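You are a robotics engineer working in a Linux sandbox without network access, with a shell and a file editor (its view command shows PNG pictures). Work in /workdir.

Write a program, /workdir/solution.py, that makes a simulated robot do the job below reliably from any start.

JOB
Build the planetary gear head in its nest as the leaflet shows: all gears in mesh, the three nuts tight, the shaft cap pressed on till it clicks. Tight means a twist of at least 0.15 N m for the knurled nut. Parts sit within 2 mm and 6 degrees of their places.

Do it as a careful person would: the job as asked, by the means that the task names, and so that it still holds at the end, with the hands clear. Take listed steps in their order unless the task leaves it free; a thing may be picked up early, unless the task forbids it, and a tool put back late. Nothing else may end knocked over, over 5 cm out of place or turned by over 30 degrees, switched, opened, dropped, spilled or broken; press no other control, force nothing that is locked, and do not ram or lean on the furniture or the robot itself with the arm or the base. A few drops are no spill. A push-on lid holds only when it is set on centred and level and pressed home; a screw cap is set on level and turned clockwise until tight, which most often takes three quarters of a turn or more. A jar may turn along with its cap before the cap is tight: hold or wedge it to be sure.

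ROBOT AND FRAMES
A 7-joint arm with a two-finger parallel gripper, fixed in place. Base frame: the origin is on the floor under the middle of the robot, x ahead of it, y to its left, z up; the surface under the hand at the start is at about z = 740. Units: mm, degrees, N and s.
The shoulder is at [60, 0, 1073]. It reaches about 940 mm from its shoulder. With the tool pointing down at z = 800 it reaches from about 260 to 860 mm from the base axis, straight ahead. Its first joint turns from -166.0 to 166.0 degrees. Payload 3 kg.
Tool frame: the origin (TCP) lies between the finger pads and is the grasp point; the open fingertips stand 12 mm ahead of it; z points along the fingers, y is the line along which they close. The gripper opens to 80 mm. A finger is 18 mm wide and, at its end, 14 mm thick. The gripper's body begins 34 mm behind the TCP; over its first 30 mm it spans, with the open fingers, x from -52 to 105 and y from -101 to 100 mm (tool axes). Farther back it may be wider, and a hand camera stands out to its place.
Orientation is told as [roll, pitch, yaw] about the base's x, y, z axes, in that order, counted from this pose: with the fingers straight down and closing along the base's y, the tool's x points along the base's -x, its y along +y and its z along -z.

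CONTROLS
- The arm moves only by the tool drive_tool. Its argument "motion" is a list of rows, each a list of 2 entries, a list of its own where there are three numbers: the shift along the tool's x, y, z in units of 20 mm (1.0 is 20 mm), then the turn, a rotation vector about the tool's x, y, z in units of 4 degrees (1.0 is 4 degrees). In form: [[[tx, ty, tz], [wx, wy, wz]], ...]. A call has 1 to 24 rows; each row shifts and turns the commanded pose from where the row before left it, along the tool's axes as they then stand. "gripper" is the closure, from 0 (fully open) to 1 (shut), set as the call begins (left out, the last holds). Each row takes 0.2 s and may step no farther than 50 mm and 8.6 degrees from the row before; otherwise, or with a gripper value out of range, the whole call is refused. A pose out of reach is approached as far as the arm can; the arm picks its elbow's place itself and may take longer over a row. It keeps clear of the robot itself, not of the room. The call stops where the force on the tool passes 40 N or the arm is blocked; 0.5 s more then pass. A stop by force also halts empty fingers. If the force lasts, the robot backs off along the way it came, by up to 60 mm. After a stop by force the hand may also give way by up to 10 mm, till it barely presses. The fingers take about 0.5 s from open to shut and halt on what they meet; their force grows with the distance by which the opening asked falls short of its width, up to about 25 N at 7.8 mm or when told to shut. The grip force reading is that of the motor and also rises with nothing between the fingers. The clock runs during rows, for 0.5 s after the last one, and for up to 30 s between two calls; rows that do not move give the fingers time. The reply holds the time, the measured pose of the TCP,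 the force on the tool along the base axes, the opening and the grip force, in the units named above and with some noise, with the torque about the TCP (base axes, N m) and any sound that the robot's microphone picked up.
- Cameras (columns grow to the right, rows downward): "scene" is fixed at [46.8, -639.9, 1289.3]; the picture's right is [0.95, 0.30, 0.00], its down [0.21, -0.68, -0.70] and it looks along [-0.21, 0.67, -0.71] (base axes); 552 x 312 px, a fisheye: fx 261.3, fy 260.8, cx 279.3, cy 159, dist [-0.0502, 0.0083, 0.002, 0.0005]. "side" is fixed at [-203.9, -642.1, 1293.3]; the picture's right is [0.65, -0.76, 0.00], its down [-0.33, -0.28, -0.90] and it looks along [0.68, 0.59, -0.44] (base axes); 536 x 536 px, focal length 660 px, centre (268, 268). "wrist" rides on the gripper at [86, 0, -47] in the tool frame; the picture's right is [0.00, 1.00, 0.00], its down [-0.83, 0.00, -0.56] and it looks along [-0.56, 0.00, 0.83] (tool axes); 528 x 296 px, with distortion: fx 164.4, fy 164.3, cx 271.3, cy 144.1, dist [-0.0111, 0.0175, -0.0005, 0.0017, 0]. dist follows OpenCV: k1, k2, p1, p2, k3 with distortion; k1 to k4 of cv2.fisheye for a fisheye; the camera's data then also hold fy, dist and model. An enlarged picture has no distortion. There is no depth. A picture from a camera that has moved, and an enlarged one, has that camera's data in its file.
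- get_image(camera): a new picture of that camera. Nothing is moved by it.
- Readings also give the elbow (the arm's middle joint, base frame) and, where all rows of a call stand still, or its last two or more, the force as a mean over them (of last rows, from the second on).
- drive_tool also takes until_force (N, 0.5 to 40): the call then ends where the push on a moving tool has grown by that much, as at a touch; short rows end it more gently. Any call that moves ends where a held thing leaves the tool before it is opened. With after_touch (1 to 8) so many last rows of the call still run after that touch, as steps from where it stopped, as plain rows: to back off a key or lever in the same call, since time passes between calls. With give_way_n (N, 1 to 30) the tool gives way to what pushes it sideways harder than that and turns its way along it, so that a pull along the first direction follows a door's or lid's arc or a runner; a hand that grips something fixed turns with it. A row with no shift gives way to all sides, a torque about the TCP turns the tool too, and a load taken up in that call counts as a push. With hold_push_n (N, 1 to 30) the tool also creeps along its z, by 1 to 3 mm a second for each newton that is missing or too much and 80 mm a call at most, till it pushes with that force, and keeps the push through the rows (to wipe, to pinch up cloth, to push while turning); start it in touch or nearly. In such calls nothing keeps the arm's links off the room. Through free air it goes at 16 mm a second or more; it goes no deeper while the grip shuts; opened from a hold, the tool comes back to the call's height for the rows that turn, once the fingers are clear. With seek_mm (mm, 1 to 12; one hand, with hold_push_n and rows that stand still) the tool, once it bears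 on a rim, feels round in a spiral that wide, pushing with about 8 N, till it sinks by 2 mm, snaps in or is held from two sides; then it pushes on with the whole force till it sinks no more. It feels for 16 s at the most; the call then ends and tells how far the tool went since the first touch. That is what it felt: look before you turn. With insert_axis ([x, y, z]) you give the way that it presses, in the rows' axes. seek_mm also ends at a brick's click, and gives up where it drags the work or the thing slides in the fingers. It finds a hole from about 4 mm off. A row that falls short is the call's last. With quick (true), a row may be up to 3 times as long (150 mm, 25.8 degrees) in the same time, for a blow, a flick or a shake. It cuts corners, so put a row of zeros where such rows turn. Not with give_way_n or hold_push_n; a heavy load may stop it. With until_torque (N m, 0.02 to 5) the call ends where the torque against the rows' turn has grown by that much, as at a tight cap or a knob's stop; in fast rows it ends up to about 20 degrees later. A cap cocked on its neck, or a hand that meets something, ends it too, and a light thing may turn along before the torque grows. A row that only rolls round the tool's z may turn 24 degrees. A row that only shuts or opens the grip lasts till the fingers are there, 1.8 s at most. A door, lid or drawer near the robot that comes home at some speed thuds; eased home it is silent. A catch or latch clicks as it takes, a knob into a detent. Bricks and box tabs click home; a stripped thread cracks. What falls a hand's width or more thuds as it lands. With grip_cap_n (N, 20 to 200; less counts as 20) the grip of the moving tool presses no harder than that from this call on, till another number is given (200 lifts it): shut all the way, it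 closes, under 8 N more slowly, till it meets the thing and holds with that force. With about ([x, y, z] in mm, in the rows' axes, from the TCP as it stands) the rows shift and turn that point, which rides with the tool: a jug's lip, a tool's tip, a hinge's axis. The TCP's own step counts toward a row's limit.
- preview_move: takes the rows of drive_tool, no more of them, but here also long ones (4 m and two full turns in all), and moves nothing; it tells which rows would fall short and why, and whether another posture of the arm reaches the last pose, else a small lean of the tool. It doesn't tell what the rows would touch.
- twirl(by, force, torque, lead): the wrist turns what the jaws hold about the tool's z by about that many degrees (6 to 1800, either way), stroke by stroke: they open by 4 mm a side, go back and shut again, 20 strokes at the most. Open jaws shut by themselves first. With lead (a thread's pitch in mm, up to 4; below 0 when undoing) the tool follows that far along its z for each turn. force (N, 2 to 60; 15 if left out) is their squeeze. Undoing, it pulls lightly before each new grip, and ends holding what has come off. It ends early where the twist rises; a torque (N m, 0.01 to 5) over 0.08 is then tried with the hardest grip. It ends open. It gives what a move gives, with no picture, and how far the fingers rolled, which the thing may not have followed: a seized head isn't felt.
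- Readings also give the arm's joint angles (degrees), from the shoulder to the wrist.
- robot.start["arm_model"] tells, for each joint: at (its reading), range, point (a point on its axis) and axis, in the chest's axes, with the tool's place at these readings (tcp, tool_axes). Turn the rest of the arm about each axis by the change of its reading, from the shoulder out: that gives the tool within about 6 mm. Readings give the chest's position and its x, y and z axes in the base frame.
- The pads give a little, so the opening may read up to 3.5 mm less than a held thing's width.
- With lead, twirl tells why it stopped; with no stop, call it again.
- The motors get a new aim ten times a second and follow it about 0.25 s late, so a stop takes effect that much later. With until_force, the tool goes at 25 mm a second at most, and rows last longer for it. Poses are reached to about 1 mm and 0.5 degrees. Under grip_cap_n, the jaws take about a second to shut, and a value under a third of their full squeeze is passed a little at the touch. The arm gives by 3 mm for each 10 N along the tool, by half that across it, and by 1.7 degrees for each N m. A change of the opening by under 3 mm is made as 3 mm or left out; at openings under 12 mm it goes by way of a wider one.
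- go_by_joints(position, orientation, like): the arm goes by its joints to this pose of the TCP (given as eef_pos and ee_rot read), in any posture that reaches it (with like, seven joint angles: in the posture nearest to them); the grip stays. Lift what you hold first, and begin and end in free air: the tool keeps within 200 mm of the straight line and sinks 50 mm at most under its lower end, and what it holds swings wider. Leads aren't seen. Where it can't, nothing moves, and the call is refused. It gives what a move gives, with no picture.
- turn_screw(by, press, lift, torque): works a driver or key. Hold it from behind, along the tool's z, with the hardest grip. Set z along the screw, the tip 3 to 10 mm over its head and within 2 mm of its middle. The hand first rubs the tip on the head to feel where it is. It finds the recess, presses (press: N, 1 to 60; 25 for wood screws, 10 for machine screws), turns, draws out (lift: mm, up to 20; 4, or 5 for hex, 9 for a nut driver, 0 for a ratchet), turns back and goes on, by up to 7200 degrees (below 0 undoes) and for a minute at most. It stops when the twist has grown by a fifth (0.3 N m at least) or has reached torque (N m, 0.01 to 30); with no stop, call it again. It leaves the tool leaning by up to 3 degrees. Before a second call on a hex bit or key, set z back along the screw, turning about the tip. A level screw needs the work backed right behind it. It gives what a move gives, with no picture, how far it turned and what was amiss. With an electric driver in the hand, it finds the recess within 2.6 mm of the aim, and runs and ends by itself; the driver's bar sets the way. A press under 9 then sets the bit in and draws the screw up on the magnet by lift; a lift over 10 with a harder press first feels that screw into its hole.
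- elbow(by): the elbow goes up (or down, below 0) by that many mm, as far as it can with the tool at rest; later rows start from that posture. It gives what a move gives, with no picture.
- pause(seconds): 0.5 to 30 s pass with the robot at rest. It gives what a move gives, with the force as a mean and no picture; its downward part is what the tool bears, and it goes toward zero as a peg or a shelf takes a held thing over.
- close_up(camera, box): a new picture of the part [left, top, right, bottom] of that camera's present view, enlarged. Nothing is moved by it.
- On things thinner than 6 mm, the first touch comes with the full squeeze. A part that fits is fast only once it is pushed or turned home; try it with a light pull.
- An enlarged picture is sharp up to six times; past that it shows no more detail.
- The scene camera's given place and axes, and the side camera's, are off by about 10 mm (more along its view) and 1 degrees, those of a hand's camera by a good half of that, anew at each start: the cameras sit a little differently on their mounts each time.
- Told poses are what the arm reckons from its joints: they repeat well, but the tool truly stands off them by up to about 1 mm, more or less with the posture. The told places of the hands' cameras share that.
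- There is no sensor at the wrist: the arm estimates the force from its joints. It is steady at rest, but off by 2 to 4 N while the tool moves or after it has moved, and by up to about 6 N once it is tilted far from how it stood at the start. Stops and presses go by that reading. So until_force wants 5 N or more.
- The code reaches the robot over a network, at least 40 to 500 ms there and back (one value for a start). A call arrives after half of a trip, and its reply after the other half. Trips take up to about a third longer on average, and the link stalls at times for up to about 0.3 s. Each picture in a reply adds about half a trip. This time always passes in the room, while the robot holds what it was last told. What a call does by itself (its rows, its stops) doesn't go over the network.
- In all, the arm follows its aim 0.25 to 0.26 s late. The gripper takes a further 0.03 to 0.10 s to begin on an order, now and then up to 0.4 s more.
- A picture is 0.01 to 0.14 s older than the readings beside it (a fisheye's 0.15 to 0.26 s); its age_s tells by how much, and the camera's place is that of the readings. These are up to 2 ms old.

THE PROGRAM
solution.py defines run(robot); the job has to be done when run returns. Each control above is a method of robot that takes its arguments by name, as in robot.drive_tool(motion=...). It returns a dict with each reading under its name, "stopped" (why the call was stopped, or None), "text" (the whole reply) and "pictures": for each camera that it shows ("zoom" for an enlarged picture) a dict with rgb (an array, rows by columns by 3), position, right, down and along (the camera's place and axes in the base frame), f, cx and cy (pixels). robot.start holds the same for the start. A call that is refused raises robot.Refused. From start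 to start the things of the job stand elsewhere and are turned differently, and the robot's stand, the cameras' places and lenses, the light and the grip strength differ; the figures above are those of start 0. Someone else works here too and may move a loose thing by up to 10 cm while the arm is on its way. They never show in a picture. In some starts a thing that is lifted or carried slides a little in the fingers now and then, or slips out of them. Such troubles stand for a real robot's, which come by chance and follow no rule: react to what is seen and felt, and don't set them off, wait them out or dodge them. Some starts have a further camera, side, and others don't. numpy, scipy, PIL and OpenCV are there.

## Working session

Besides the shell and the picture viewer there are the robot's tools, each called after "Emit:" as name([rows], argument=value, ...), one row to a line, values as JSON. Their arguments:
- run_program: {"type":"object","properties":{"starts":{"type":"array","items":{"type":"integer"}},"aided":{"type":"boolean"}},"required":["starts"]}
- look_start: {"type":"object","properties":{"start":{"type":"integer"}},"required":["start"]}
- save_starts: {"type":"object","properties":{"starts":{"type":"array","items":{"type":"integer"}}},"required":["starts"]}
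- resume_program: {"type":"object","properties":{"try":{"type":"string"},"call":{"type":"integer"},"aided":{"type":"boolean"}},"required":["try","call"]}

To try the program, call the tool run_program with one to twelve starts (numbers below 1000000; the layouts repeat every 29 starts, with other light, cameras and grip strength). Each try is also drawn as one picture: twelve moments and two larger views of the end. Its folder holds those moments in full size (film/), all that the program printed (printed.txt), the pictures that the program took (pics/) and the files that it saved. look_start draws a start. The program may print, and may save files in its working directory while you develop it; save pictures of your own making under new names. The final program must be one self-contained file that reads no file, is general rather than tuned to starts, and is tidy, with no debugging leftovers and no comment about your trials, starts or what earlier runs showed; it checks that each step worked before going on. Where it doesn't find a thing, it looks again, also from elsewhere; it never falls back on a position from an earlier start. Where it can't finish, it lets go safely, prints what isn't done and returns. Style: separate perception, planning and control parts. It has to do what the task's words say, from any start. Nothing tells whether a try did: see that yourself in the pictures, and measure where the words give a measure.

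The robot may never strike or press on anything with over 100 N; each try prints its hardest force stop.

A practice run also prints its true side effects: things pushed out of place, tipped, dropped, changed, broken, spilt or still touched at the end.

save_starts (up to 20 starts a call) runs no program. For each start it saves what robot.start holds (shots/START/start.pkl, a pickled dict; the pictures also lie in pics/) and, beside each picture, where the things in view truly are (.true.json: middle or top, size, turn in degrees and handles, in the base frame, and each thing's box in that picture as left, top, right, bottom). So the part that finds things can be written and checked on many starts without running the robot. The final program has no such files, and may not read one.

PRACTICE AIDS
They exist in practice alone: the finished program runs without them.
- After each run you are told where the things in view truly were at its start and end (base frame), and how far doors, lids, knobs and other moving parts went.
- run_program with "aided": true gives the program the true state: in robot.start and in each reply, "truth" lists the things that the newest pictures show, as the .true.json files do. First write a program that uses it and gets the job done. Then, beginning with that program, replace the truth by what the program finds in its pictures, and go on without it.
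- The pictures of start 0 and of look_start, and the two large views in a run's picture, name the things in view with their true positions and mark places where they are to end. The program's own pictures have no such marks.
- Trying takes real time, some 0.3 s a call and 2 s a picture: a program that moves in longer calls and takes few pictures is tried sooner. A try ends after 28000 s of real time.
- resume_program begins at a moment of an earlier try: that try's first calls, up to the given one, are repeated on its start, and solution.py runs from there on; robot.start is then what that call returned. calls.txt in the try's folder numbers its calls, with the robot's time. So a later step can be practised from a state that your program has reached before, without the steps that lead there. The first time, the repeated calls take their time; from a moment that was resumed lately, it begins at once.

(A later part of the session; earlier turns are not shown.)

Emit:
run_program(starts=[261,262,263,264,265,266,267,268,269,270,271,272])

```text
start 261: the program ran to its end; ended at 1553 s after 737 calls; force stops 1, the hardest at 40 N; side effects: none; picture: runs/044_start261/film.png
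truly, at the start (base frame, mm): output flange middle [599.0, 150.0, 776.0], turned -176.0 degrees; gear head bearing middle [608.0, 494.0, 745.0], turned -171.0 degrees; gear head bearing middle [346.0, 146.0, 745.0], turned -129.0 degrees; output carrier middle [467.0, -22.0, 772.0], turned -102.0 degrees; stage carrier middle [379.0, -74.0, 755.0], turned 158.0 degrees; tall ring gear middle [485.0, 233.0, 755.0], turned 85.0 degrees; short ring gear middle [583.0, -66.0, 749.0], turned 8.0 degrees; steel planet gear middle [382.0, 332.0, 746.0], turned 1.0 degrees; steel planet gear middle [553.0, 569.0, 746.0], turned 71.0 degrees; steel planet gear middle [659.0, 409.0, 746.0], turned -26.0 degrees; nylon planet gear middle [490.0, -404.0, 746.0], turned 29.0 degrees; nylon planet gear middle [600.0, 57.0, 746.0], turned -104.0 degrees; nylon planet gear middle [301.0, -256.0, 746.0], turned -103.0 degrees; input pinion middle [450.0, -201.0, 763.0], turned 115.0 degrees; input flange middle [592.0, -289.0, 749.0], turned -148.0 degrees; knurled nut middle [285.0, -182.0, 748.0], turned 165.0 degrees
truly, at the end (base frame, mm): output flange middle [456.0, 94.0, 810.0], turned -120.0 degrees; gear head bearing middle [460.0, 100.0, 848.0], turned 160.0 degrees; gear head bearing middle [460.0, 100.0, 790.0], turned -100.0 degrees; output carrier middle [460.0, 100.0, 781.0], turned 179.0 degrees; stage carrier middle [460.0, 100.0, 816.0], turned 176.0 degrees; tall ring gear middle [456.0, 106.0, 797.0], turned 120.0 degrees; short ring gear middle [467.0, 100.0, 822.0], turned 0.0 degrees; steel planet gear middle [480.0, 100.0, 807.0], turned -46.0 degrees; steel planet gear middle [449.0, 83.0, 807.0], turned 25.0 degrees; steel planet gear middle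 [450.0, 118.0, 807.0], turned -24.0 degrees; nylon planet gear middle [448.0, 83.0, 825.0], turned 79.0 degrees; nylon planet gear middle [480.0, 98.0, 825.0], turned -89.0 degrees; nylon planet gear middle [451.0, 118.0, 825.0], turned -15.0 degrees; input pinion middle [460.0, 100.0, 842.0], turned 160.0 degrees; input flange middle [456.0, 94.0, 841.0], turned -120.0 degrees; knurled nut middle [437.0, 62.0, 848.0], turned -47.0 degrees
A nut is as tight as the fingers can turn it; its twist could not be read.
A nut is as tight as the fingers can turn it; its twist could not be read.
A nut is tight at 0.26 N m.
The gear head is built.

start 262: the program ran to its end; ended at 1757 s after 856 calls; force stops 0; side effects: none; picture: runs/044_start262/film.png
truly, at the start (base frame, mm): output flange middle [177.0, 408.0, 776.0], turned -10.0 degrees; gear head bearing middle [232.0, 520.0, 745.0], turned -178.0 degrees; gear head bearing middle [339.0, 611.0, 745.0], turned -34.0 degrees; output carrier middle [269.0, 649.0, 772.0], turned -110.0 degrees; stage carrier middle [473.0, 64.0, 755.0], turned 150.0 degrees; tall ring gear middle [239.0, 827.0, 755.0], turned -47.0 degrees; short ring gear middle [433.0, 322.0, 749.0], turned 141.0 degrees; steel planet gear middle [25.0, 755.0, 746.0], turned -148.0 degrees; steel planet gear middle [107.0, 812.0, 746.0], turned -80.0 degrees; steel planet gear middle [-18.0, 510.0, 746.0], turned -120.0 degrees; nylon planet gear middle [528.0, 417.0, 746.0], turned 10.0 degrees; nylon planet gear middle [541.0, 108.0, 746.0], turned -163.0 degrees; nylon planet gear middle [651.0, 117.0, 746.0], turned 89.0 degrees; input pinion middle [414.0, 536.0, 763.0], turned 24.0 degrees; input flange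 middle [476.0, 491.0, 749.0], turned 46.0 degrees; knurled nut middle [662.0, 239.0, 748.0], turned 130.0 degrees
truly, at the end (base frame, mm): output flange middle [327.0, 389.0, 810.0], turned -76.0 degrees; gear head bearing middle [325.0, 396.0, 790.0], turned -164.0 degrees; gear head bearing middle [326.0, 396.0, 848.0], turned 151.0 degrees; output carrier middle [325.0, 396.0, 781.0], turned -137.0 degrees; stage carrier middle [325.0, 397.0, 816.0], turned -145.0 degrees; tall ring gear middle [327.0, 389.0, 797.0], turned -76.0 degrees; short ring gear middle [330.0, 401.0, 822.0], turned 44.0 degrees; steel planet gear middle [329.0, 376.0, 807.0], turned 168.0 degrees; steel planet gear middle [306.0, 402.0, 807.0], turned -70.0 degrees; steel planet gear middle [340.0, 410.0, 807.0], turned -170.0 degrees; nylon planet gear middle [341.0, 409.0, 825.0], turned 7.0 degrees; nylon planet gear middle [307.0, 405.0, 825.0], turned -78.0 degrees; nylon planet gear middle [326.0, 377.0, 825.0], turned 139.0 degrees; input pinion middle [326.0, 396.0, 842.0], turned 18.0 degrees; input flange middle [330.0, 401.0, 841.0], turned 44.0 degrees; knurled nut middle [336.0, 353.0, 848.0], turned 62.0 degrees
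Trying again, as the steel planet gear is not where it was just now.
A nut is tight at 0.29 N m.
A nut is as tight as the fingers can turn it; its twist could not be read.
Trying again, as the knurled nut slipped out of the fingers.
A nut is as tight as the fingers can turn it; its twist could not be read.
Trying again, as the shaft cap slipped out of the fingers.
The gear head is built.

start 263: the program ran to its end; ended at 2217 s after 937 calls; force stops 1, the hardest at 48 N; side effects: none; picture: runs/044_start263/film.png
truly, at the start (base frame, mm): output flange middle [334.0, 132.0, 776.0], turned -68.0 degrees; gear head bearing middle [554.0, 486.0, 745.0], turned 84.0 degrees; gear head bearing middle [330.0, 36.0, 745.0], turned -165.0 degrees; output carrier middle [490.0, 93.0, 759.0], turned 80.0 degrees; stage carrier middle [427.0, -136.0, 755.0], turned 56.0 degrees; tall ring gear middle [713.0, 295.0, 755.0], turned 132.0 degrees; short ring gear middle [595.0, -147.0, 749.0], turned -166.0 degrees; steel planet gear middle [582.0, 230.0, 746.0], turned 178.0 degrees; steel planet gear middle [639.0, 396.0, 746.0], turned -51.0 degrees; steel planet gear middle [538.0, 376.0, 746.0], turned -75.0 degrees; nylon planet gear middle [387.0, -347.0, 746.0], turned -95.0 degrees; nylon planet gear middle [589.0, -11.0, 746.0], turned 125.0 degrees; nylon planet gear middle [472.0, -260.0, 746.0], turned 73.0 degrees; input pinion middle [376.0, -36.0, 763.0], turned -67.0 degrees; input flange middle [623.0, -288.0, 749.0], turned 57.0 degrees; knurled nut middle [318.0, -166.0, 748.0], turned 107.0 degrees
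truly, at the end (base frame, mm): output flange middle [456.0, -6.0, 810.0], turned -120.0 degrees; gear head bearing middle [460.0, 0.0, 848.0], turned 49.0 degrees; gear head bearing middle [460.0, 0.0, 790.0], turned -76.0 degrees; output carrier middle [460.0, 0.0, 781.0], turned 180.0 degrees; stage carrier middle [460.0, -1.0, 816.0], turned 59.0 degrees; tall ring gear middle [456.0, 6.0, 797.0], turned 119.0 degrees; short ring gear middle [456.0, -6.0, 822.0], turned -120.0 degrees; steel planet gear middle [480.0, -1.0, 807.0], turned 168.0 degrees; steel planet gear middle [450.0, -18.0, 807.0], turned -98.0 degrees; steel planet gear middle [450.0, 17.0, 807.0], turned -72.0 degrees; nylon planet gear middle [450.0, -18.0, 825.0], turned -50.0 degrees; nylon planet gear middle [480.0, 0.0, 825.0], turned 120.0 degrees; nylon planet gear middle [450.0, 17.0, 825.0], turned 145.0 degrees; input pinion middle [460.0, 0.0, 842.0], turned -91.0 degrees; input flange middle [456.0, 6.0, 841.0], turned 120.0 degrees; knurled nut middle [504.0, -1.0, 848.0], turned -140.0 degrees
Trying again, as the input flange slipped out of the fingers.
Trying again, as the knurled nut is not where it was just now.
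Trying again, as the knurled nut slipped out of the fingers.
A nut is tight at 0.21 N m.
A nut is as tight as the fingers can turn it; its twist could not be read.
A nut is tight at 0.19 N m.
Trying again, as the bearing slipped out of the fingers.
The gear head is built.

start 264: the program ran to its end; ended at 1619 s after 821 calls; force stops 1, the hardest at 40 N; side effects: none; picture: runs/044_start264/film.png
truly, at the start (base frame, mm): output flange middle [438.0, 513.0, 776.0], turned 171.0 degrees; gear head bearing middle [321.0, 443.0, 745.0], turned 105.0 degrees; gear head bearing middle [90.0, 809.0, 745.0], turned 44.0 degrees; output carrier middle [160.0, 482.0, 772.0], turned 102.0 degrees; stage carrier middle [235.0, 405.0, 755.0], turned -76.0 degrees; tall ring gear middle [171.0, 640.0, 755.0], turned -4.0 degrees; short ring gear middle [557.0, 292.0, 749.0], turned -155.0 degrees; steel planet gear middle [89.0, 708.0, 746.0], turned -110.0 degrees; steel planet gear middle [392.0, 766.0, 746.0], turned 80.0 degrees; steel planet gear middle [258.0, 563.0, 746.0], turned -100.0 degrees; nylon planet gear middle [249.0, 301.0, 746.0], turned 32.0 degrees; nylon planet gear middle [550.0, -69.0, 746.0], turned -106.0 degrees; nylon planet gear middle [652.0, 156.0, 746.0], turned 69.0 degrees; input pinion middle [455.0, 257.0, 763.0], turned 61.0 degrees; input flange middle [749.0, 197.0, 749.0], turned 31.0 degrees; knurled nut middle [587.0, 201.0, 748.0], turned -43.0 degrees
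truly, at the end (base frame, mm): output flange middle [354.0, 362.0, 810.0], turned 164.0 degrees; gear head bearing middle [361.0, 360.0, 790.0], turned -104.0 degrees; gear head bearing middle [360.0, 360.0, 848.0], turned 7.0 degrees; output carrier middle [361.0, 360.0, 781.0], turned 106.0 degrees; stage carrier middle [360.0, 360.0, 816.0], turned -143.0 degrees; tall ring gear middle [362.0, 354.0, 797.0], turned -76.0 degrees; short ring gear middle [354.0, 362.0, 822.0], turned 165.0 degrees; steel planet gear middle [367.0, 341.0, 807.0], turned -155.0 degrees; steel planet gear middle [341.0, 366.0, 807.0], turned 46.0 degrees; steel planet gear middle [375.0, 375.0, 807.0], turned -123.0 degrees; nylon planet gear middle [376.0, 372.0, 825.0], turned 38.0 degrees; nylon planet gear middle [362.0, 340.0, 825.0], turned -58.0 degrees; nylon planet gear middle [341.0, 367.0, 825.0], turned 124.0 degrees; input pinion middle [360.0, 361.0, 842.0], turned 59.0 degrees; input flange middle [365.0, 365.0, 841.0], turned 45.0 degrees; knurled nut middle [392.0, 392.0, 848.0], turned 60.0 degrees
Trying again, as the nylon planet gear is not where it was just now.
A nut is tight at 0.20 N m.
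A nut is tight at 0.28 N m.
A nut is tight at 0.23 N m.
The gear head is built.

start 265: the program ran to its end; ended at 2056 s after 866 calls; force stops 1, the hardest at 42 N; side effects: none; picture: runs/044_start265/film.png
truly, at the start (base frame, mm): output flange middle [288.0, 475.0, 776.0], turned 123.0 degrees; gear head bearing middle [261.0, 582.0, 745.0], turned 126.0 degrees; gear head bearing middle [452.0, 643.0, 745.0], turned -3.0 degrees; output carrier middle [384.0, 335.0, 778.0], turned 142.0 degrees; stage carrier middle [610.0, 377.0, 755.0], turned -55.0 degrees; tall ring gear middle [163.0, 818.0, 755.0], turned 81.0 degrees; short ring gear middle [519.0, 447.0, 749.0], turned -68.0 degrees; steel planet gear middle [157.0, 542.0, 746.0], turned -177.0 degrees; steel planet gear middle [167.0, 472.0, 746.0], turned -150.0 degrees; steel planet gear middle [58.0, 614.0, 746.0], turned -169.0 degrees; nylon planet gear middle [639.0, 86.0, 746.0], turned -79.0 degrees; nylon planet gear middle [438.0, 285.0, 746.0], turned 48.0 degrees; nylon planet gear middle [844.0, 147.0, 746.0], turned -132.0 degrees; input pinion middle [697.0, 150.0, 763.0], turned 132.0 degrees; input flange middle [645.0, 249.0, 749.0], turned -177.0 degrees; knurled nut middle [472.0, 66.0, 748.0], turned -78.0 degrees
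truly, at the end (base frame, mm): output flange middle [401.0, 401.0, 810.0], turned 45.0 degrees; gear head bearing middle [396.0, 396.0, 790.0], turned 111.0 degrees; gear head bearing middle [452.0, 643.0, 745.0], turned -3.0 degrees; output carrier middle [396.0, 396.0, 781.0], turned 106.0 degrees; stage carrier middle [610.0, 377.0, 755.0], turned -55.0 degrees; tall ring gear middle [401.0, 401.0, 797.0], turned 45.0 degrees; short ring gear middle [519.0, 447.0, 749.0], turned -68.0 degrees; steel planet gear middle [67.0, 441.0, 746.0], turned 92.0 degrees; steel planet gear middle [410.0, 410.0, 807.0], turned 165.0 degrees; steel planet gear middle [376.0, 401.0, 807.0], turned -172.0 degrees; nylon planet gear middle [639.0, 86.0, 746.0], turned -79.0 degrees; nylon planet gear middle [438.0, 285.0, 746.0], turned 48.0 degrees; nylon planet gear middle [844.0, 147.0, 746.0], turned -132.0 degrees; input pinion middle [697.0, 150.0, 763.0], turned 132.0 degrees; input flange middle [645.0, 249.0, 749.0], turned -177.0 degrees; knurled nut middle [472.0, 66.0, 748.0], turned -78.0 degrees
Trying again, as the output flange does not slide into its place.
Trying again, as the steel planet gear slipped out of the fingers.
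Trying again, as the hand cannot get at the steel planet gear.
Stopped: no steel planet gear is to be seen. Not built in: steel planet gear, stage carrier, short ring gear, nylon planet gear, nylon planet gear, nylon planet gear, input pinion, input flange, knurled nut, knurled nut, knurled nut, bearing, shaft cap.

start 266: the program ran to its end; ended at 1750 s after 868 calls; force stops 0; side effects: none; picture: runs/044_start266/film.png
truly, at the start (base frame, mm): output flange middle [509.0, -58.0, 776.0], turned -4.0 degrees; gear head bearing middle [637.0, -16.0, 745.0], turned -9.0 degrees; gear head bearing middle [635.0, -312.0, 745.0], turned 127.0 degrees; output carrier middle [403.0, -116.0, 772.0], turned 59.0 degrees; stage carrier middle [416.0, -641.0, 755.0], turned 114.0 degrees; tall ring gear middle [781.0, -18.0, 755.0], turned 41.0 degrees; short ring gear middle [536.0, -238.0, 749.0], turned 168.0 degrees; steel planet gear middle [451.0, -165.0, 746.0], turned 55.0 degrees; steel planet gear middle [885.0, -283.0, 746.0], turned -12.0 degrees; steel planet gear middle [828.0, -112.0, 746.0], turned 88.0 degrees; nylon planet gear middle [413.0, -454.0, 746.0], turned -107.0 degrees; nylon planet gear middle [309.0, -329.0, 746.0], turned 142.0 degrees; nylon planet gear middle [233.0, -309.0, 746.0], turned 158.0 degrees; input pinion middle [91.0, -475.0, 763.0], turned -115.0 degrees; input flange middle [315.0, -716.0, 749.0], turned 73.0 degrees; knurled nut middle [370.0, -347.0, 748.0], turned 27.0 degrees
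truly, at the end (base frame, mm): output flange middle [436.0, -295.0, 810.0], turned -46.0 degrees; gear head bearing middle [432.0, -290.0, 848.0], turned -39.0 degrees; gear head bearing middle [432.0, -290.0, 790.0], turned 36.0 degrees; output carrier middle [432.0, -290.0, 781.0], turned 16.0 degrees; stage carrier middle [432.0, -290.0, 816.0], turned 141.0 degrees; tall ring gear middle [436.0, -295.0, 797.0], turned -46.0 degrees; short ring gear middle [425.0, -291.0, 822.0], turned -166.0 degrees; steel planet gear middle [447.0, -304.0, 807.0], turned -2.0 degrees; steel planet gear middle [437.0, -270.0, 807.0], turned -46.0 degrees; steel planet gear middle [413.0, -295.0, 807.0], turned 47.0 degrees; nylon planet gear middle [436.0, -270.0, 825.0], turned -50.0 degrees; nylon planet gear middle [448.0, -302.0, 825.0], turned 132.0 degrees; nylon planet gear middle [413.0, -297.0, 825.0], turned 177.0 degrees; input pinion middle [432.0, -290.0, 842.0], turned -66.0 degrees; input flange middle [434.0, -283.0, 841.0], turned 74.0 degrees; knurled nut middle [443.0, -247.0, 848.0], turned 88.0 degrees
A nut is tight at 0.25 N m.
A nut is tight at 0.30 N m.
A nut is tight at 0.30 N m.
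The gear head is built.

start 267: the program ran to its end; ended at 1545 s after 739 calls; force stops 0; side effects: none; picture: runs/044_start267/film.png
truly, at the start (base frame, mm): output flange middle [225.0, 403.0, 776.0], turned 176.0 degrees; gear head bearing middle [38.0, 762.0, 745.0], turned 60.0 degrees; gear head bearing middle [103.0, 725.0, 745.0], turned 121.0 degrees; output carrier middle [236.0, 768.0, 772.0], turned 168.0 degrees; stage carrier middle [379.0, 214.0, 755.0], turned 1.0 degrees; tall ring gear middle [279.0, 620.0, 755.0], turned 114.0 degrees; short ring gear middle [537.0, 336.0, 749.0], turned 123.0 degrees; steel planet gear middle [69.0, 490.0, 746.0], turned 79.0 degrees; steel planet gear middle [393.0, 553.0, 746.0], turned 158.0 degrees; steel planet gear middle [112.0, 623.0, 746.0], turned 105.0 degrees; nylon planet gear middle [499.0, 433.0, 746.0], turned -138.0 degrees; nylon planet gear middle [607.0, 189.0, 746.0], turned 72.0 degrees; nylon planet gear middle [541.0, 168.0, 746.0], turned -108.0 degrees; input pinion middle [739.0, -1.0, 763.0], turned -159.0 degrees; input flange middle [548.0, 21.0, 749.0], turned 11.0 degrees; knurled nut middle [427.0, 284.0, 748.0], turned -144.0 degrees
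truly, at the end (base frame, mm): output flange middle [354.0, 362.0, 810.0], turned 164.0 degrees; gear head bearing middle [361.0, 360.0, 848.0], turned 29.0 degrees; gear head bearing middle [361.0, 361.0, 790.0], turned 91.0 degrees; output carrier middle [361.0, 360.0, 781.0], turned 106.0 degrees; stage carrier middle [360.0, 361.0, 816.0], turned -7.0 degrees; tall ring gear middle [366.0, 365.0, 797.0], turned 44.0 degrees; short ring gear middle [354.0, 362.0, 822.0], turned 164.0 degrees; steel planet gear middle [341.0, 366.0, 807.0], turned 65.0 degrees; steel planet gear middle [375.0, 375.0, 807.0], turned 39.0 degrees; steel planet gear middle [366.0, 341.0, 807.0], turned 66.0 degrees; nylon planet gear middle [372.0, 377.0, 825.0], turned -145.0 degrees; nylon planet gear middle [368.0, 342.0, 825.0], turned 106.0 degrees; nylon planet gear middle [340.0, 363.0, 825.0], turned -40.0 degrees; input pinion middle [361.0, 360.0, 842.0], turned -109.0 degrees; input flange middle [366.0, 365.0, 841.0], turned 44.0 degrees; knurled nut middle [393.0, 392.0, 848.0], turned -84.0 degrees
A nut is tight at 0.22 N m.
A nut is tight at 0.27 N m.
A nut is tight at 0.27 N m.
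The gear head is built.

start 268: the program ran to its end; ended at 1483 s after 707 calls; force stops 1, the hardest at 40 N; side effects: none; picture: runs/044_start268/film.png
truly, at the start (base frame, mm): output flange middle [424.0, 385.0, 776.0], turned 14.0 degrees; gear head bearing middle [582.0, 347.0, 745.0], turned -141.0 degrees; gear head bearing middle [347.0, 200.0, 745.0], turned 15.0 degrees; output carrier middle [651.0, 18.0, 772.0], turned -85.0 degrees; stage carrier middle [502.0, -233.0, 755.0], turned -166.0 degrees; tall ring gear middle [558.0, 235.0, 755.0], turned -25.0 degrees; short ring gear middle [376.0, -58.0, 749.0], turned -105.0 degrees; steel planet gear middle [397.0, 39.0, 746.0], turned 22.0 degrees; steel planet gear middle [653.0, 229.0, 746.0], turned 171.0 degrees; steel planet gear middle [651.0, 482.0, 746.0], turned -91.0 degrees; nylon planet gear middle [571.0, -352.0, 746.0], turned 103.0 degrees; nylon planet gear middle [645.0, -521.0, 746.0], turned 172.0 degrees; nylon planet gear middle [352.0, -196.0, 746.0], turned -164.0 degrees; input pinion middle [643.0, -206.0, 763.0], turned 19.0 degrees; input flange middle [546.0, -122.0, 749.0], turned -82.0 degrees; knurled nut middle [525.0, -332.0, 748.0], turned -65.0 degrees
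truly, at the end (base frame, mm): output flange middle [506.0, -6.0, 810.0], turned -121.0 degrees; gear head bearing middle [510.0, 0.0, 848.0], turned -157.0 degrees; gear head bearing middle [510.0, 0.0, 790.0], turned 1.0 degrees; output carrier middle [510.0, 0.0, 781.0], turned -60.0 degrees; stage carrier middle [510.0, 0.0, 816.0], turned -179.0 degrees; tall ring gear middle [517.0, 0.0, 797.0], turned -1.0 degrees; short ring gear middle [506.0, -6.0, 822.0], turned -121.0 degrees; steel planet gear middle [530.0, 0.0, 807.0], turned 22.0 degrees; steel planet gear middle [500.0, 17.0, 807.0], turned -146.0 degrees; steel planet gear middle [500.0, -18.0, 807.0], turned -121.0 degrees; nylon planet gear middle [499.0, 17.0, 825.0], turned 165.0 degrees; nylon planet gear middle [500.0, -18.0, 825.0], turned -147.0 degrees; nylon planet gear middle [530.0, 0.0, 825.0], turned -146.0 degrees; input pinion middle [510.0, 0.0, 842.0], turned 35.0 degrees; input flange middle [507.0, -6.0, 841.0], turned -121.0 degrees; knurled nut middle [488.0, 39.0, 848.0], turned 78.0 degrees
Trying again, as the fingers did not get hold of the output flange.
A nut is tight at 0.25 N m.
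A nut is tight at 0.25 N m.
A nut is tight at 0.28 N m.
The gear head is built.

start 269: the program ran to its end; ended at 1985 s after 823 calls; force stops 1, the hardest at 40 N; side effects: none; picture: runs/044_start269/film.png
truly, at the start (base frame, mm): output flange middle [182.0, 416.0, 776.0], turned -31.0 degrees; gear head bearing middle [8.0, 621.0, 745.0], turned 32.0 degrees; gear head bearing middle [282.0, 475.0, 745.0], turned -88.0 degrees; output carrier middle [351.0, 537.0, 759.0], turned 79.0 degrees; stage carrier middle [217.0, 290.0, 755.0], turned -10.0 degrees; tall ring gear middle [245.0, 622.0, 755.0], turned 58.0 degrees; short ring gear middle [584.0, 321.0, 749.0], turned -44.0 degrees; steel planet gear middle [246.0, 814.0, 746.0], turned 112.0 degrees; steel planet gear middle [140.0, 567.0, 746.0], turned 10.0 degrees; steel planet gear middle [131.0, 658.0, 746.0], turned 35.0 degrees; nylon planet gear middle [413.0, 368.0, 746.0], turned -12.0 degrees; nylon planet gear middle [637.0, 185.0, 746.0], turned -159.0 degrees; nylon planet gear middle [492.0, 377.0, 746.0], turned -105.0 degrees; input pinion middle [422.0, 488.0, 763.0], turned 49.0 degrees; input flange middle [821.0, 408.0, 749.0], turned 80.0 degrees; knurled nut middle [451.0, 131.0, 748.0], turned 20.0 degrees
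truly, at the end (base frame, mm): output flange middle [327.0, 389.0, 810.0], turned -76.0 degrees; gear head bearing middle [325.0, 396.0, 848.0], turned 1.0 degrees; output carrier middle [325.0, 396.0, 781.0], turned 104.0 degrees; stage carrier middle [325.0, 397.0, 816.0], turned -20.0 degrees; tall ring gear middle [327.0, 389.0, 797.0], turned -76.0 degrees; short ring gear middle [327.0, 389.0, 822.0], turned -76.0 degrees; steel planet gear middle [340.0, 410.0, 807.0], turned -28.0 degrees; steel planet gear middle [306.0, 402.0, 807.0], turned 23.0 degrees; nylon planet gear middle [306.0, 404.0, 825.0], turned 32.0 degrees; nylon planet gear middle [328.0, 376.0, 825.0], turned -111.0 degrees; nylon planet gear middle [340.0, 410.0, 825.0], turned -99.0 degrees; input pinion middle [326.0, 396.0, 842.0], turned 74.0 degrees; input flange middle [318.0, 398.0, 841.0], turned 164.0 degrees; knurled nut middle [357.0, 427.0, 848.0], turned 128.0 degrees; knurled nut middle [336.0, 353.0, 848.0], turned -4.0 degrees; knurled nut middle [283.0, 408.0, 848.0], turned -107.0 degrees
Trying again, as the steel planet gear is not where it was just now.
A nut is as tight as the fingers can turn it; its twist could not be read.
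A nut is as tight as the fingers can turn it; its twist could not be read.
A nut is as tight as the fingers can turn it; its twist could not be read.
The gear head is built.

start 270: the program ran to its end; ended at 1652 s after 758 calls; force stops 0; side effects: none; picture: runs/044_start270/film.png
truly, at the start (base frame, mm): output flange middle [150.0, 468.0, 776.0], turned 74.0 degrees; gear head bearing middle [410.0, 557.0, 745.0], turned 134.0 degrees; gear head bearing middle [323.0, 555.0, 745.0], turned -8.0 degrees; output carrier middle [252.0, 552.0, 772.0], turned 131.0 degrees; stage carrier middle [372.0, 324.0, 755.0], turned 115.0 degrees; tall ring gear middle [295.0, 693.0, 755.0], turned 141.0 degrees; short ring gear middle [512.0, 443.0, 749.0], turned 57.0 degrees; steel planet gear middle [332.0, 794.0, 746.0], turned -104.0 degrees; steel planet gear middle [430.0, 670.0, 746.0], turned 75.0 degrees; steel planet gear middle [510.0, 592.0, 746.0], turned 125.0 degrees; nylon planet gear middle [574.0, 263.0, 746.0], turned 10.0 degrees; nylon planet gear middle [413.0, 190.0, 746.0], turned 108.0 degrees; nylon planet gear middle [549.0, 152.0, 746.0], turned 23.0 degrees; input pinion middle [365.0, 228.0, 763.0], turned -90.0 degrees; input flange middle [767.0, 330.0, 749.0], turned 123.0 degrees; knurled nut middle [534.0, 549.0, 748.0], turned -17.0 degrees
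truly, at the end (base frame, mm): output flange middle [366.0, 436.0, 810.0], turned 45.0 degrees; gear head bearing middle [360.0, 431.0, 848.0], turned 129.0 degrees; output carrier middle [361.0, 431.0, 781.0], turned -131.0 degrees; stage carrier middle [360.0, 431.0, 816.0], turned 91.0 degrees; tall ring gear middle [354.0, 433.0, 797.0], turned 164.0 degrees; short ring gear middle [366.0, 436.0, 822.0], turned 44.0 degrees; steel planet gear middle [367.0, 412.0, 807.0], turned -107.0 degrees; steel planet gear middle [341.0, 435.0, 807.0], turned 134.0 degrees; steel planet gear middle [374.0, 446.0, 807.0], turned 132.0 degrees; nylon planet gear middle [343.0, 441.0, 825.0], turned 68.0 degrees; nylon planet gear middle [378.0, 442.0, 825.0], turned 113.0 degrees; nylon planet gear middle [361.0, 411.0, 825.0], turned 67.0 degrees; input pinion middle [361.0, 432.0, 842.0], turned -72.0 degrees; input flange middle [354.0, 433.0, 841.0], turned 164.0 degrees; knurled nut middle [392.0, 462.0, 848.0], turned 65.0 degrees; knurled nut middle [318.0, 443.0, 848.0], turned -69.0 degrees
A nut is tight at 0.30 N m.
A nut is as tight as the fingers can turn it; its twist could not be read.
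A nut is tight at 0.24 N m.
The gear head is built.

start 271: the program ran to its end; ended at 1416 s after 702 calls; force stops 0; side effects: none; picture: runs/044_start271/film.png
truly, at the start (base frame, mm): output flange middle [169.0, 376.0, 776.0], turned -43.0 degrees; gear head bearing middle [122.0, 652.0, 745.0], turned 143.0 degrees; gear head bearing middle [17.0, 653.0, 745.0], turned 1.0 degrees; output carrier middle [444.0, 509.0, 772.0], turned -93.0 degrees; stage carrier middle [235.0, 290.0, 755.0], turned 39.0 degrees; tall ring gear middle [195.0, 743.0, 755.0], turned -68.0 degrees; short ring gear middle [665.0, 315.0, 749.0], turned 130.0 degrees; steel planet gear middle [93.0, 462.0, 746.0], turned -20.0 degrees; steel planet gear middle [60.0, 775.0, 746.0], turned 92.0 degrees; steel planet gear middle [359.0, 585.0, 746.0], turned 89.0 degrees; nylon planet gear middle [470.0, 195.0, 746.0], turned -57.0 degrees; nylon planet gear middle [361.0, 160.0, 746.0], turned -177.0 degrees; nylon planet gear middle [385.0, 246.0, 746.0], turned -82.0 degrees; input pinion middle [350.0, 316.0, 763.0], turned 17.0 degrees; input flange middle [645.0, 45.0, 749.0], turned 156.0 degrees; knurled nut middle [301.0, 213.0, 748.0], turned -21.0 degrees
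truly, at the end (base frame, mm): output flange middle [292.0, 424.0, 810.0], turned -76.0 degrees; gear head bearing middle [290.0, 431.0, 790.0], turned 112.0 degrees; gear head bearing middle [290.0, 431.0, 848.0], turned -30.0 degrees; output carrier middle [290.0, 431.0, 781.0], turned -17.0 degrees; stage carrier middle [290.0, 432.0, 816.0], turned 101.0 degrees; tall ring gear middle [292.0, 424.0, 797.0], turned -76.0 degrees; short ring gear middle [283.0, 433.0, 822.0], turned 164.0 degrees; steel planet gear middle [271.0, 437.0, 807.0], turned -25.0 degrees; steel planet gear middle [295.0, 412.0, 807.0], turned 70.0 degrees; steel planet gear middle [305.0, 445.0, 807.0], turned -3.0 degrees; nylon planet gear middle [294.0, 412.0, 825.0], turned -22.0 degrees; nylon planet gear middle [271.0, 438.0, 825.0], turned -139.0 degrees; nylon planet gear middle [305.0, 445.0, 825.0], turned -70.0 degrees; input pinion middle [290.0, 432.0, 842.0], turned 29.0 degrees; input flange middle [283.0, 433.0, 841.0], turned 164.0 degrees; knurled nut middle [322.0, 462.0, 848.0], turned 47.0 degrees
A nut is as tight as the fingers can turn it; its twist could not be read.
A nut is tight at 0.30 N m.
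A nut is tight at 0.30 N m.
The gear head is built.

start 272: the program ran to its end; ended at 1611 s after 773 calls; force stops 0; side effects: none; picture: runs/044_start272/film.png
truly, at the start (base frame, mm): output flange middle [248.0, 849.0, 776.0], turned 152.0 degrees; gear head bearing middle [288.0, 436.0, 745.0], turned -11.0 degrees; gear head bearing middle [322.0, 543.0, 745.0], turned 103.0 degrees; output carrier middle [504.0, 497.0, 758.0], turned 102.0 degrees; stage carrier middle [499.0, 581.0, 755.0], turned -135.0 degrees; tall ring gear middle [181.0, 697.0, 755.0], turned -134.0 degrees; short ring gear middle [519.0, 353.0, 749.0], turned 47.0 degrees; steel planet gear middle [40.0, 709.0, 746.0], turned -109.0 degrees; steel planet gear middle [301.0, 611.0, 746.0], turned -164.0 degrees; steel planet gear middle [209.0, 524.0, 746.0], turned -164.0 degrees; nylon planet gear middle [556.0, 128.0, 746.0], turned 10.0 degrees; nylon planet gear middle [373.0, 265.0, 746.0], turned -47.0 degrees; nylon planet gear middle [719.0, 300.0, 746.0], turned -143.0 degrees; input pinion middle [602.0, 265.0, 763.0], turned 4.0 degrees; input flange middle [638.0, 438.0, 749.0], turned -123.0 degrees; knurled nut middle [763.0, 395.0, 748.0], turned 125.0 degrees
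truly, at the end (base frame, mm): output flange middle [389.0, 469.0, 810.0], turned 165.0 degrees; gear head bearing middle [396.0, 467.0, 848.0], turned 28.0 degrees; gear head bearing middle [396.0, 467.0, 790.0], turned 58.0 degrees; output carrier middle [396.0, 467.0, 781.0], turned -134.0 degrees; stage carrier middle [396.0, 467.0, 816.0], turned -132.0 degrees; tall ring gear middle [389.0, 469.0, 797.0], turned 165.0 degrees; short ring gear middle [401.0, 472.0, 822.0], turned 45.0 degrees; steel planet gear middle [401.0, 447.0, 807.0], turned -149.0 degrees; steel planet gear middle [410.0, 481.0, 807.0], turned -172.0 degrees; steel planet gear middle [377.0, 472.0, 807.0], turned -150.0 degrees; nylon planet gear middle [402.0, 447.0, 825.0], turned 39.0 degrees; nylon planet gear middle [410.0, 482.0, 825.0], turned -56.0 degrees; nylon planet gear middle [376.0, 471.0, 825.0], turned -103.0 degrees; input pinion middle [396.0, 467.0, 842.0], turned 28.0 degrees; input flange middle [398.0, 460.0, 841.0], turned -75.0 degrees; knurled nut middle [407.0, 424.0, 848.0], turned -122.0 degrees
A nut is tight at 0.25 N m.
A nut is as tight as the fingers can turn it; its twist could not be read.
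A nut is tight at 0.22 N m.
The gear head is built.
```

```bash
cd /workdir; diff solution.py old/solution_h.py && echo same; ls runs | grep 044; ls runs/044_start265; cat runs/044_start265/printed.txt; wc -l runs/044_start265/calls.txt
```

```text
same
044_start261
044_start262
044_start263
044_start264
044_start265
044_start266
044_start267
044_start268
044_start269
044_start270
044_start271
044_start272
calls.txt
film
film.png
pics
printed.txt
solution.py
Trying again, as the output flange does not slide into its place.
Trying again, as the steel planet gear slipped out of the fingers.
Trying again, as the hand cannot get at the steel planet gear.
Stopped: no steel planet gear is to be seen. Not built in: steel planet gear, stage carrier, short ring gear, nylon planet gear, nylon planet gear, nylon planet gear, input pinion, input flange, knurled nut, knurled nut, knurled nut, bearing, shaft cap.
866 runs/044_start265/calls.txt
```

View /workdir/runs/044_start265/film.png

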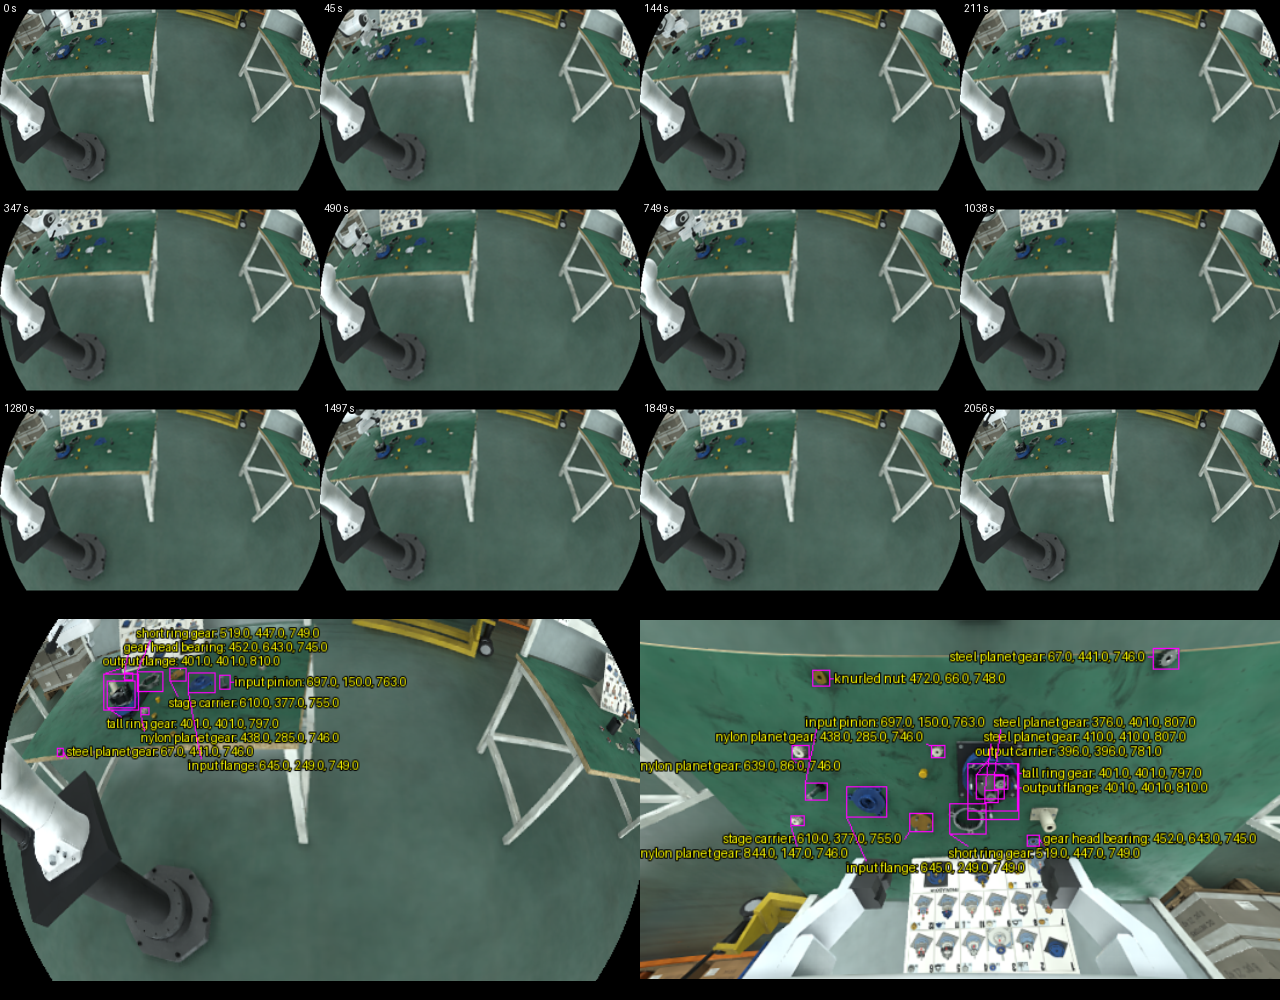

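```bash
cd /workdir; grep -n "class NutRunner" -A150 solution.py | head -190; cat tools/nuts.py
```

```text
2551:class NutRunner:
2552-    """Turns a nut down its stud in long strokes. The fingertips stay above the hub, which is in their way."""
2553-    WRIST_BACK, STROKE = -190.0, 290.0
2554-    TIPS_TIGHTENING, TIPS_TURNING, TIPS_RETURNING = UPPER_HUB_TOP + np.array([1.8, 2.8, 5.0])
2555-    LAST_BIT, TIGHT = 0.8, 0.15
2556-
2557-    def __init__(self, arm, camera, bench, seat):
2558-        self.arm, self.camera, self.bench, self.seat = arm, camera, bench, seat
2559-
2560-    def over_stud(self, tips):
2561-        height = self.bench.base[2, 3] + tips + FINGERTIP
2562-        return tool_pose([*self.seat[:2, 3], height], heading_of(self.arm.goal))
2563-
2564-    def gap(self):
2565-        """How far the nut is above its seat, as seen between the open fingers."""
2566-        self.arm.open_to(HOLDS[NUT].width + HOLDS[NUT].slack)
2567-        view = self.camera.framing(Thing(NUT, raised(self.seat, 3)).hull(8))
2568-        frame, score = fit_seated(NUT, self.seat, view, 9, [])
2569-        if score < LEAST_AGREEMENT:
2570-            raise Trouble("the nut is not seen on its stud")
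2571-        return frame[2, 3] - self.seat[2, 3]
2572-
2573-    def stroke(self, angle, sink):
2574-        arm = self.arm
2575-        sag = np.clip(arm.goal[2, 3] - arm.tool[2, 3], -0.7, 0.7)
2576-        arm.roll(raised(arm.goal, sag - sink), angle, shut=True)
2577-        if not arm.grips(HOLDS[NUT]):
2578-            raise Trouble("the nut is not between the fingers")
2579-
2580-    def find_thread(self):
2581-        """Turns the nut backwards on the stud's tip, and then forwards under a light push."""
2582-        self.stroke(self.WRIST_BACK - self.arm.joints[6], 0.5)
2583-        self.stroke(self.STROKE, 1.2)
2584-
2585-    def wind_back(self, tips):
2586-        """Turns the open hand back for the next stroke, and sinks till the fingertips are at that height."""
2587-        arm = self.arm
2588-        arm.roll(self.over_stud(self.TIPS_RETURNING), self.WRIST_BACK - arm.joints[6], self.TIPS_RETURNING - tips)
2589-
2590-    def run_down(self):
2591-        """Turns the nut until there is only a last bit to go."""
2592-        before = np.inf
2593-        for _ in range(14):
2594-            gap = self.gap()
2595-            if gap < self.LAST_BIT + 0.35:
2596-                return
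2597-            if gap > max(4.5, before - 0.3):
2598-                self.find_thread()
2599-                before = np.inf
2600-            else:
2601-                self.wind_back(self.TIPS_TURNING + max(0.0, gap - 4.3))
2602-                self.stroke(min(self.STROKE, 360 * (gap - self.LAST_BIT) / STUD_PITCH), 0.8)
2603-                before = gap
2604-        raise Trouble("the nut does not run down its stud")
2605-
2606-    def tighten(self):
2607-        """Turns the nut home until the twist rises, and then on with the hardest grip until the fingers slip."""
2608-        self.wind_back(self.TIPS_TIGHTENING)
2609-        twist = self.arm.tighten()
2610-        self.wind_back(self.TIPS_TIGHTENING)
2611-        self.stroke(self.STROKE, 0.0)
2612-        if self.gap() > 1.2:
2613-            raise Trouble("the nut has stopped short of its seat")
2614-        print(f"A nut is tight at {twist:.2f} N m." if twist >= self.TIGHT else
2615-              "A nut is as tight as the fingers can turn it; its twist could not be read.")
2616-
2617-    def screw_on(self):
2618-        """Begins with the nut in the fingers on its stud's tip, or with it on the stud and the hand above it."""
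2619-        if self.arm.load:
2620-            self.find_thread()
2621-        else:
2622-            self.arm.travel(self.over_stud(STUD_TOP + NUT.height + 6))
2623-            self.arm.open_to(HOLDS[NUT].width + HOLDS[NUT].slack)
2624-            self.arm.settle(self.over_stud(self.TIPS_RETURNING), tolerance=0.6)
2625-        self.run_down()
2626-        self.tighten()
2627-
2628-
2629-# ======================================================================================
2630-# The job: building the gear head
2631-# ======================================================================================
2632-
2633-class Builder:
2634-    """Carries out the steps of the leaflet and checks each of them."""
2635-    ATTEMPTS = 8
2636-    SEEN_WITHIN, FELT_WITHIN = 2.6, 1.4
2637-    LIGHT_PUSH, FIRM_PUSH = 13, 28
2638-
2639-    def __init__(self, handler):
2640-        self.handler, self.scout = handler, handler.scout
2641-        self.arm, self.camera, self.bench = handler.arm, handler.camera, handler.bench
2642-        self.pins = None
2643-        self.stage = []    # the top carrier and the planet gears on it
2644-        self.seat = None   # the seat that the present part has been brought to
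2645-
2646-    def install(self, step):
2647-        """Builds the step's part in. After a trouble it goes on from wherever the part is then."""
2648-        self.seat, self.bench.mishaps, trouble = None, [], None
2649-        for _ in range(self.ATTEMPTS):
2650-            try:
2651-                if trouble:
2652-                    self.recover(step, trouble)
2653-                if self.seat is None:
2654-                    self.bring(step)
2655-                self.finish(step)
2656-                return
2657-            except Lost:
2658-                raise
2659-            except Trouble as new_trouble:
2660-                trouble = new_trouble
2661-                if not isinstance(trouble, Dropped):
2662-                    self.bench.mishaps.append(self.arm.target)
2663-                print(f"Trying again, as {trouble}.")
2664-        raise Trouble(f"the {step.shape.name} did not go in")
2665-
2666-    def recover(self, step, trouble):
2667-        """Gets the hand free and finds the part again: on its seat, on the table or caught on something."""
2668-        arm, bench, place = self.arm, self.bench, self.arm.tool[:3, 3]
2669-        if arm.load:
2670-            self.handler.set_down()
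2671-            self.seat = None
2672-            return
2673-        if self.seat is not None:
2674-            least = PLAIN_AGREEMENT if isinstance(trouble, Dropped) else LEAST_AGREEMENT
2675-            if level_distance(place, self.seat[:3, 3]) < 110 and self.locate(step)[1] > least:
2676-                return
2677-        arm.rise_clear()
2678-        if self.seat is not None or isinstance(trouble, Dropped):
2679-            self.seat = None
2680-            self.scout.survey(lambda: step.shape not in self.scout.missing(), place, Scout.SURVEY_HEIGHTS[:1])
2681-        if len(bench.mishaps) > 2:
2682-            bench.loose = [thing for thing in bench.loose
2683-                           if thing.shape is not step.shape or level_distance(thing.middle, place) > STRAY_REACH]
2684-        if step.shape in self.scout.missing():
2685-            self.handler.free_stray(step.shape, place)
2686-
2687-    def seats(self, step):
2688-        return seats_of(step, self.bench.base, self.pins)
2689-
2690-    def bring(self, step):
2691-        self.handler.clear_nest()
2692-        self.handler.fetch(step.shape, self.seats(step))
2693-        self.insert(step)
2694-
2695-    def insert(self, step):
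2696-        """Lowers the load into its seat, as far as it can go while it is held."""
2697-        arm, load, hold = self.arm, self.arm.load, HOLDS[step.shape]
2698-        choice = best_seat(load, self.seats(step), self.bench.obstacles())
2699-        if choice is None:
2700-            raise Trouble(f"the {step.shape.name} is not held so that it can be built in")
2701-        self.seat = seat = choice[1]
import glob,re,sys
for f in sorted(sum((glob.glob('/workdir/runs/%03d_*/out.txt'%int(r)) for r in sys.argv[1:]),[])):
    L=open(f).read().split('\n'); seq=[]
    for l in L:
        if l.startswith('==== STEP'):
            if seq and any('TW' in s for s in seq): print(f.split('/')[-2][-8:],' '.join(seq))
            seq=[]
        m=re.match(r'  seated knurled nut \[ *(\S+) +(\S+) +(\S+?) *\]',l)
        if m: seq.append(m[3])
        m=re.search(r'twirl.*rolled: ([\d.]+) \| strokes: (\d+)(.*)',l)
        if m: seq.append('<TW %d/%s %s>'%(float(m[1]),m[2],'asked' if 'asked' in m[3] else (re.findall(r'\d\.\d+',m[3]) or ['none'])[0]))
        m=re.search(r'drive n(\d+) gripp=1 .*g(\d+)',l)
        if m and int(m[1])>3: seq.append('s%s'%m[1])
```

```bash
cd /workdir; for s in 269 261; do echo == $s; grep -n -i "twirl" runs/044_start$s/calls.txt | cut -c1-330; done
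```

```text
== 269
618:618 1443.6 s twirl
681:681 1637.8 s twirl
736:736 1819.9 s twirl
== 261
518:518 1059.6 s twirl
575:575 1233.3 s twirl
651:651 1401.9 s twirl
```

```bash
cd /workdir; grep -n "def tighten" -A22 solution.py | head -40; sed -n 612,630p runs/044_start269/calls.txt; python3 tools/nuts.py 41 | head -30
```

```text
2126:    def tighten(self, most=0.3):
2127-        """Turns what is between the fingers until the twist rises. Gives the twist that was felt, in N m."""
2128-        self.call(self.robot.twirl, by=900, lead=0.2, torque=most, force=25)
2129-        self.goal = self.tool
2130-        felt = re.search(r"(\d\.\d+) N m", self.stopped or "")
2131-        return float(felt[1]) if felt else most * ("torque asked for" in self.text)
2132-
2133-    def open_to(self, opening):
2134-        self.load = None
2135-        if abs(opening - self.opening) > 1:
2136-            self.drive([self.goal], gripper=float(np.clip(1 - opening / FULL_OPENING, 0, 1)))
2137-
2138-    def shut(self):
2139-        self.drive([self.goal], gripper=1.0)
2140-
2141-
2142-# ======================================================================================
2143-# The job: looking round
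2144-# ======================================================================================
2145-
2146-class Scout:
2147-    """Moves the camera about and keeps the record of the bench up to date."""
2148-    SURVEY_HEIGHTS = (320.0, 230.0, 380.0)
--
2606:    def tighten(self):
2607-        """Turns the nut home until the twist rises, and then on with the hardest grip until the fingers slip."""
2608-        self.wind_back(self.TIPS_TIGHTENING)
2609-        twist = self.arm.tighten()
2610-        self.wind_back(self.TIPS_TIGHTENING)
2611-        self.stroke(self.STROKE, 0.0)
2612-        if self.gap() > 1.2:
2613-            raise Trouble("the nut has stopped short of its seat")
2614-        print(f"A nut is tight at {twist:.2f} N m." if twist >= self.TIGHT else
2615-              "A nut is as tight as the fingers can turn it; its twist could not be read.")
2616-
2617-    def screw_on(self):
2618-        """Begins with the nut in the fingers on its stud's tip, or with it on the stud and the hand above it."""
2619-        if self.arm.load:
2620-            self.find_thread()
2621-        else:
612 1375.6 s close_up
613 1379.6 s drive_tool
614 1383.8 s drive_tool
615 1385.5 s drive_tool
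616 1386.0 s close_up
617 1389.2 s drive_tool
618 1443.6 s twirl
619 1446.6 s drive_tool
620 1450.8 s drive_tool
621 1452.5 s drive_tool
622 1452.8 s close_up
623 1454.8 s drive_tool
624 1456.2 s drive_tool
625 1457.4 s drive_tool
626 1458.8 s drive_tool
627 1459.1 s close_up
628 1461.1 s drive_tool
629 1465.1 s drive_tool
630 1467.3 s drive_tool
start233 s10 s16 4.85 s16 4.02 s16 3.26 s16 2.40 s16 1.63 s16 0.93 <TW 545/7 0.25> 0.24 0.40
start233 s9 s16 5.07 s16 4.22 s16 2.99 s16 2.29 s16 1.57 s15 0.74 <TW 356/4 0.27> 0.40 0.59
start233 s10 s16 4.85 s16 3.96 s16 3.30 s16 2.42 s16 1.66 s16 0.95 <TW 474/7 0.26> -0.06 0.12
start237 s10 s16 4.83 s16 4.18 s16 3.28 s16 2.72 s16 1.58 s15 0.79 <TW 350/4 0.29> 0.32 0.40
start237 s9 s16 4.57 s16 4.14 s16 3.19 s16 2.59 s16 1.74 s16 1.08 <TW 319/4 0.25> 0.40 0.55
start237 s9 s16 4.98 s16 3.93 s16 3.24 s16 2.24 s16 1.41 s13 1.21 s10 0.96 <TW 294/4 0.27> 0.13 -0.20
start240 s11 s16 4.57 s16 4.14 s16 3.28 s16 2.23 s16 1.91 s16 0.94 <TW 900/6 none> s16 0.43 0.60
start240 s9 s16 4.80 s16 4.14 s16 3.05 s16 2.13 s16 1.46 s13 0.67 <TW 900/6 none> s16 0.07 -0.04
start240 s10 s16 5.07 s16 3.94 s16 3.13 s16 2.36 s16 1.65 s16 0.52 <TW 499/5 0.29> -0.04 -0.19
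start243 s10 s16 5.21 s16 4.61 s16 3.79 s16 2.90 s16 2.55 s16 1.35 s12 0.63 <TW 509/7 0.23> 0.43 0.39
start243 s9 s16 5.22 s16 4.38 s16 3.45 s16 2.76 s16 1.78 s16 1.30 s11 0.52 <TW 137/3 0.22> 0.15 0.53
start243 s10 s16 5.28 s16 4.26 s16 3.81 s16 2.76 s16 2.16 s16 1.55 s15 0.59 <TW 519/7 0.28> -0.18 -0.39
start247 s10 s16 4.82 s16 3.74 s16 3.36 s16 2.23 s16 1.79 s16 0.56 <TW 329/4 0.27> 0.06 0.41
start247 s9 s16 5.07 s16 4.26 s16 3.58 s16 2.59 s16 1.91 s16 0.77 <TW 377/4 asked> -0.15 -0.05
start247 s10 s16 5.14 s16 4.17 s16 3.54 s16 2.61 s16 1.68 s16 0.87 <TW 391/4 0.28> -0.03 -0.25
start251 s10 s16 4.69 s16 4.35 s16 3.43 s16 2.57 s16 1.94 s16 1.18 s9 0.53 <TW 500/8 0.21> 0.24 0.51
start251 s8 s16 5.13 s16 4.35 s16 3.56 s16 2.42 s16 1.82 s16 1.32 s11 0.06 <TW 151/3 0.22> -0.44 -0.73
start251 s10 s16 5.12 s16 4.09 s16 3.74 s16 2.79 s16 1.89 s16 1.04 <TW 474/7 0.28> -0.12 -0.45
start256 s10 s16 5.32 s16 3.91 s16 3.27 s16 2.49 s16 1.82 s16 1.09 <TW 860/7 0.27> -0.19 -0.37
start256 s9 s16 4.77 s16 4.07 s16 3.09 s16 2.39 s16 1.60 s16 0.66 <TW 797/8 none> s16 0.06 0.28
start256 s10 s16 4.87 s16 4.26 s16 3.31 s16 2.62 s16 1.94 s16 0.89 <TW 331/4 0.20> -0.45 -1.01
start259 s9 s16 4.94 s16 4.75 s16 s16 4.52 s16 3.53 s16 2.88 s16 2.06 s16 1.09 <TW 689/6 0.27> 0.19 0.63
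start259 s8 s16 5.01 s16 4.32 s16 3.55 s16 2.76 s16 2.05 s16 1.20 s10 0.40 <TW 187/3 0.28> 0.33 0.25
start259 s10 s16 4.92 s16 4.44 s16 3.70 s16 2.64 s16 1.85 s16 0.99 <TW 900/8 none> s16 -0.27 -0.38
```

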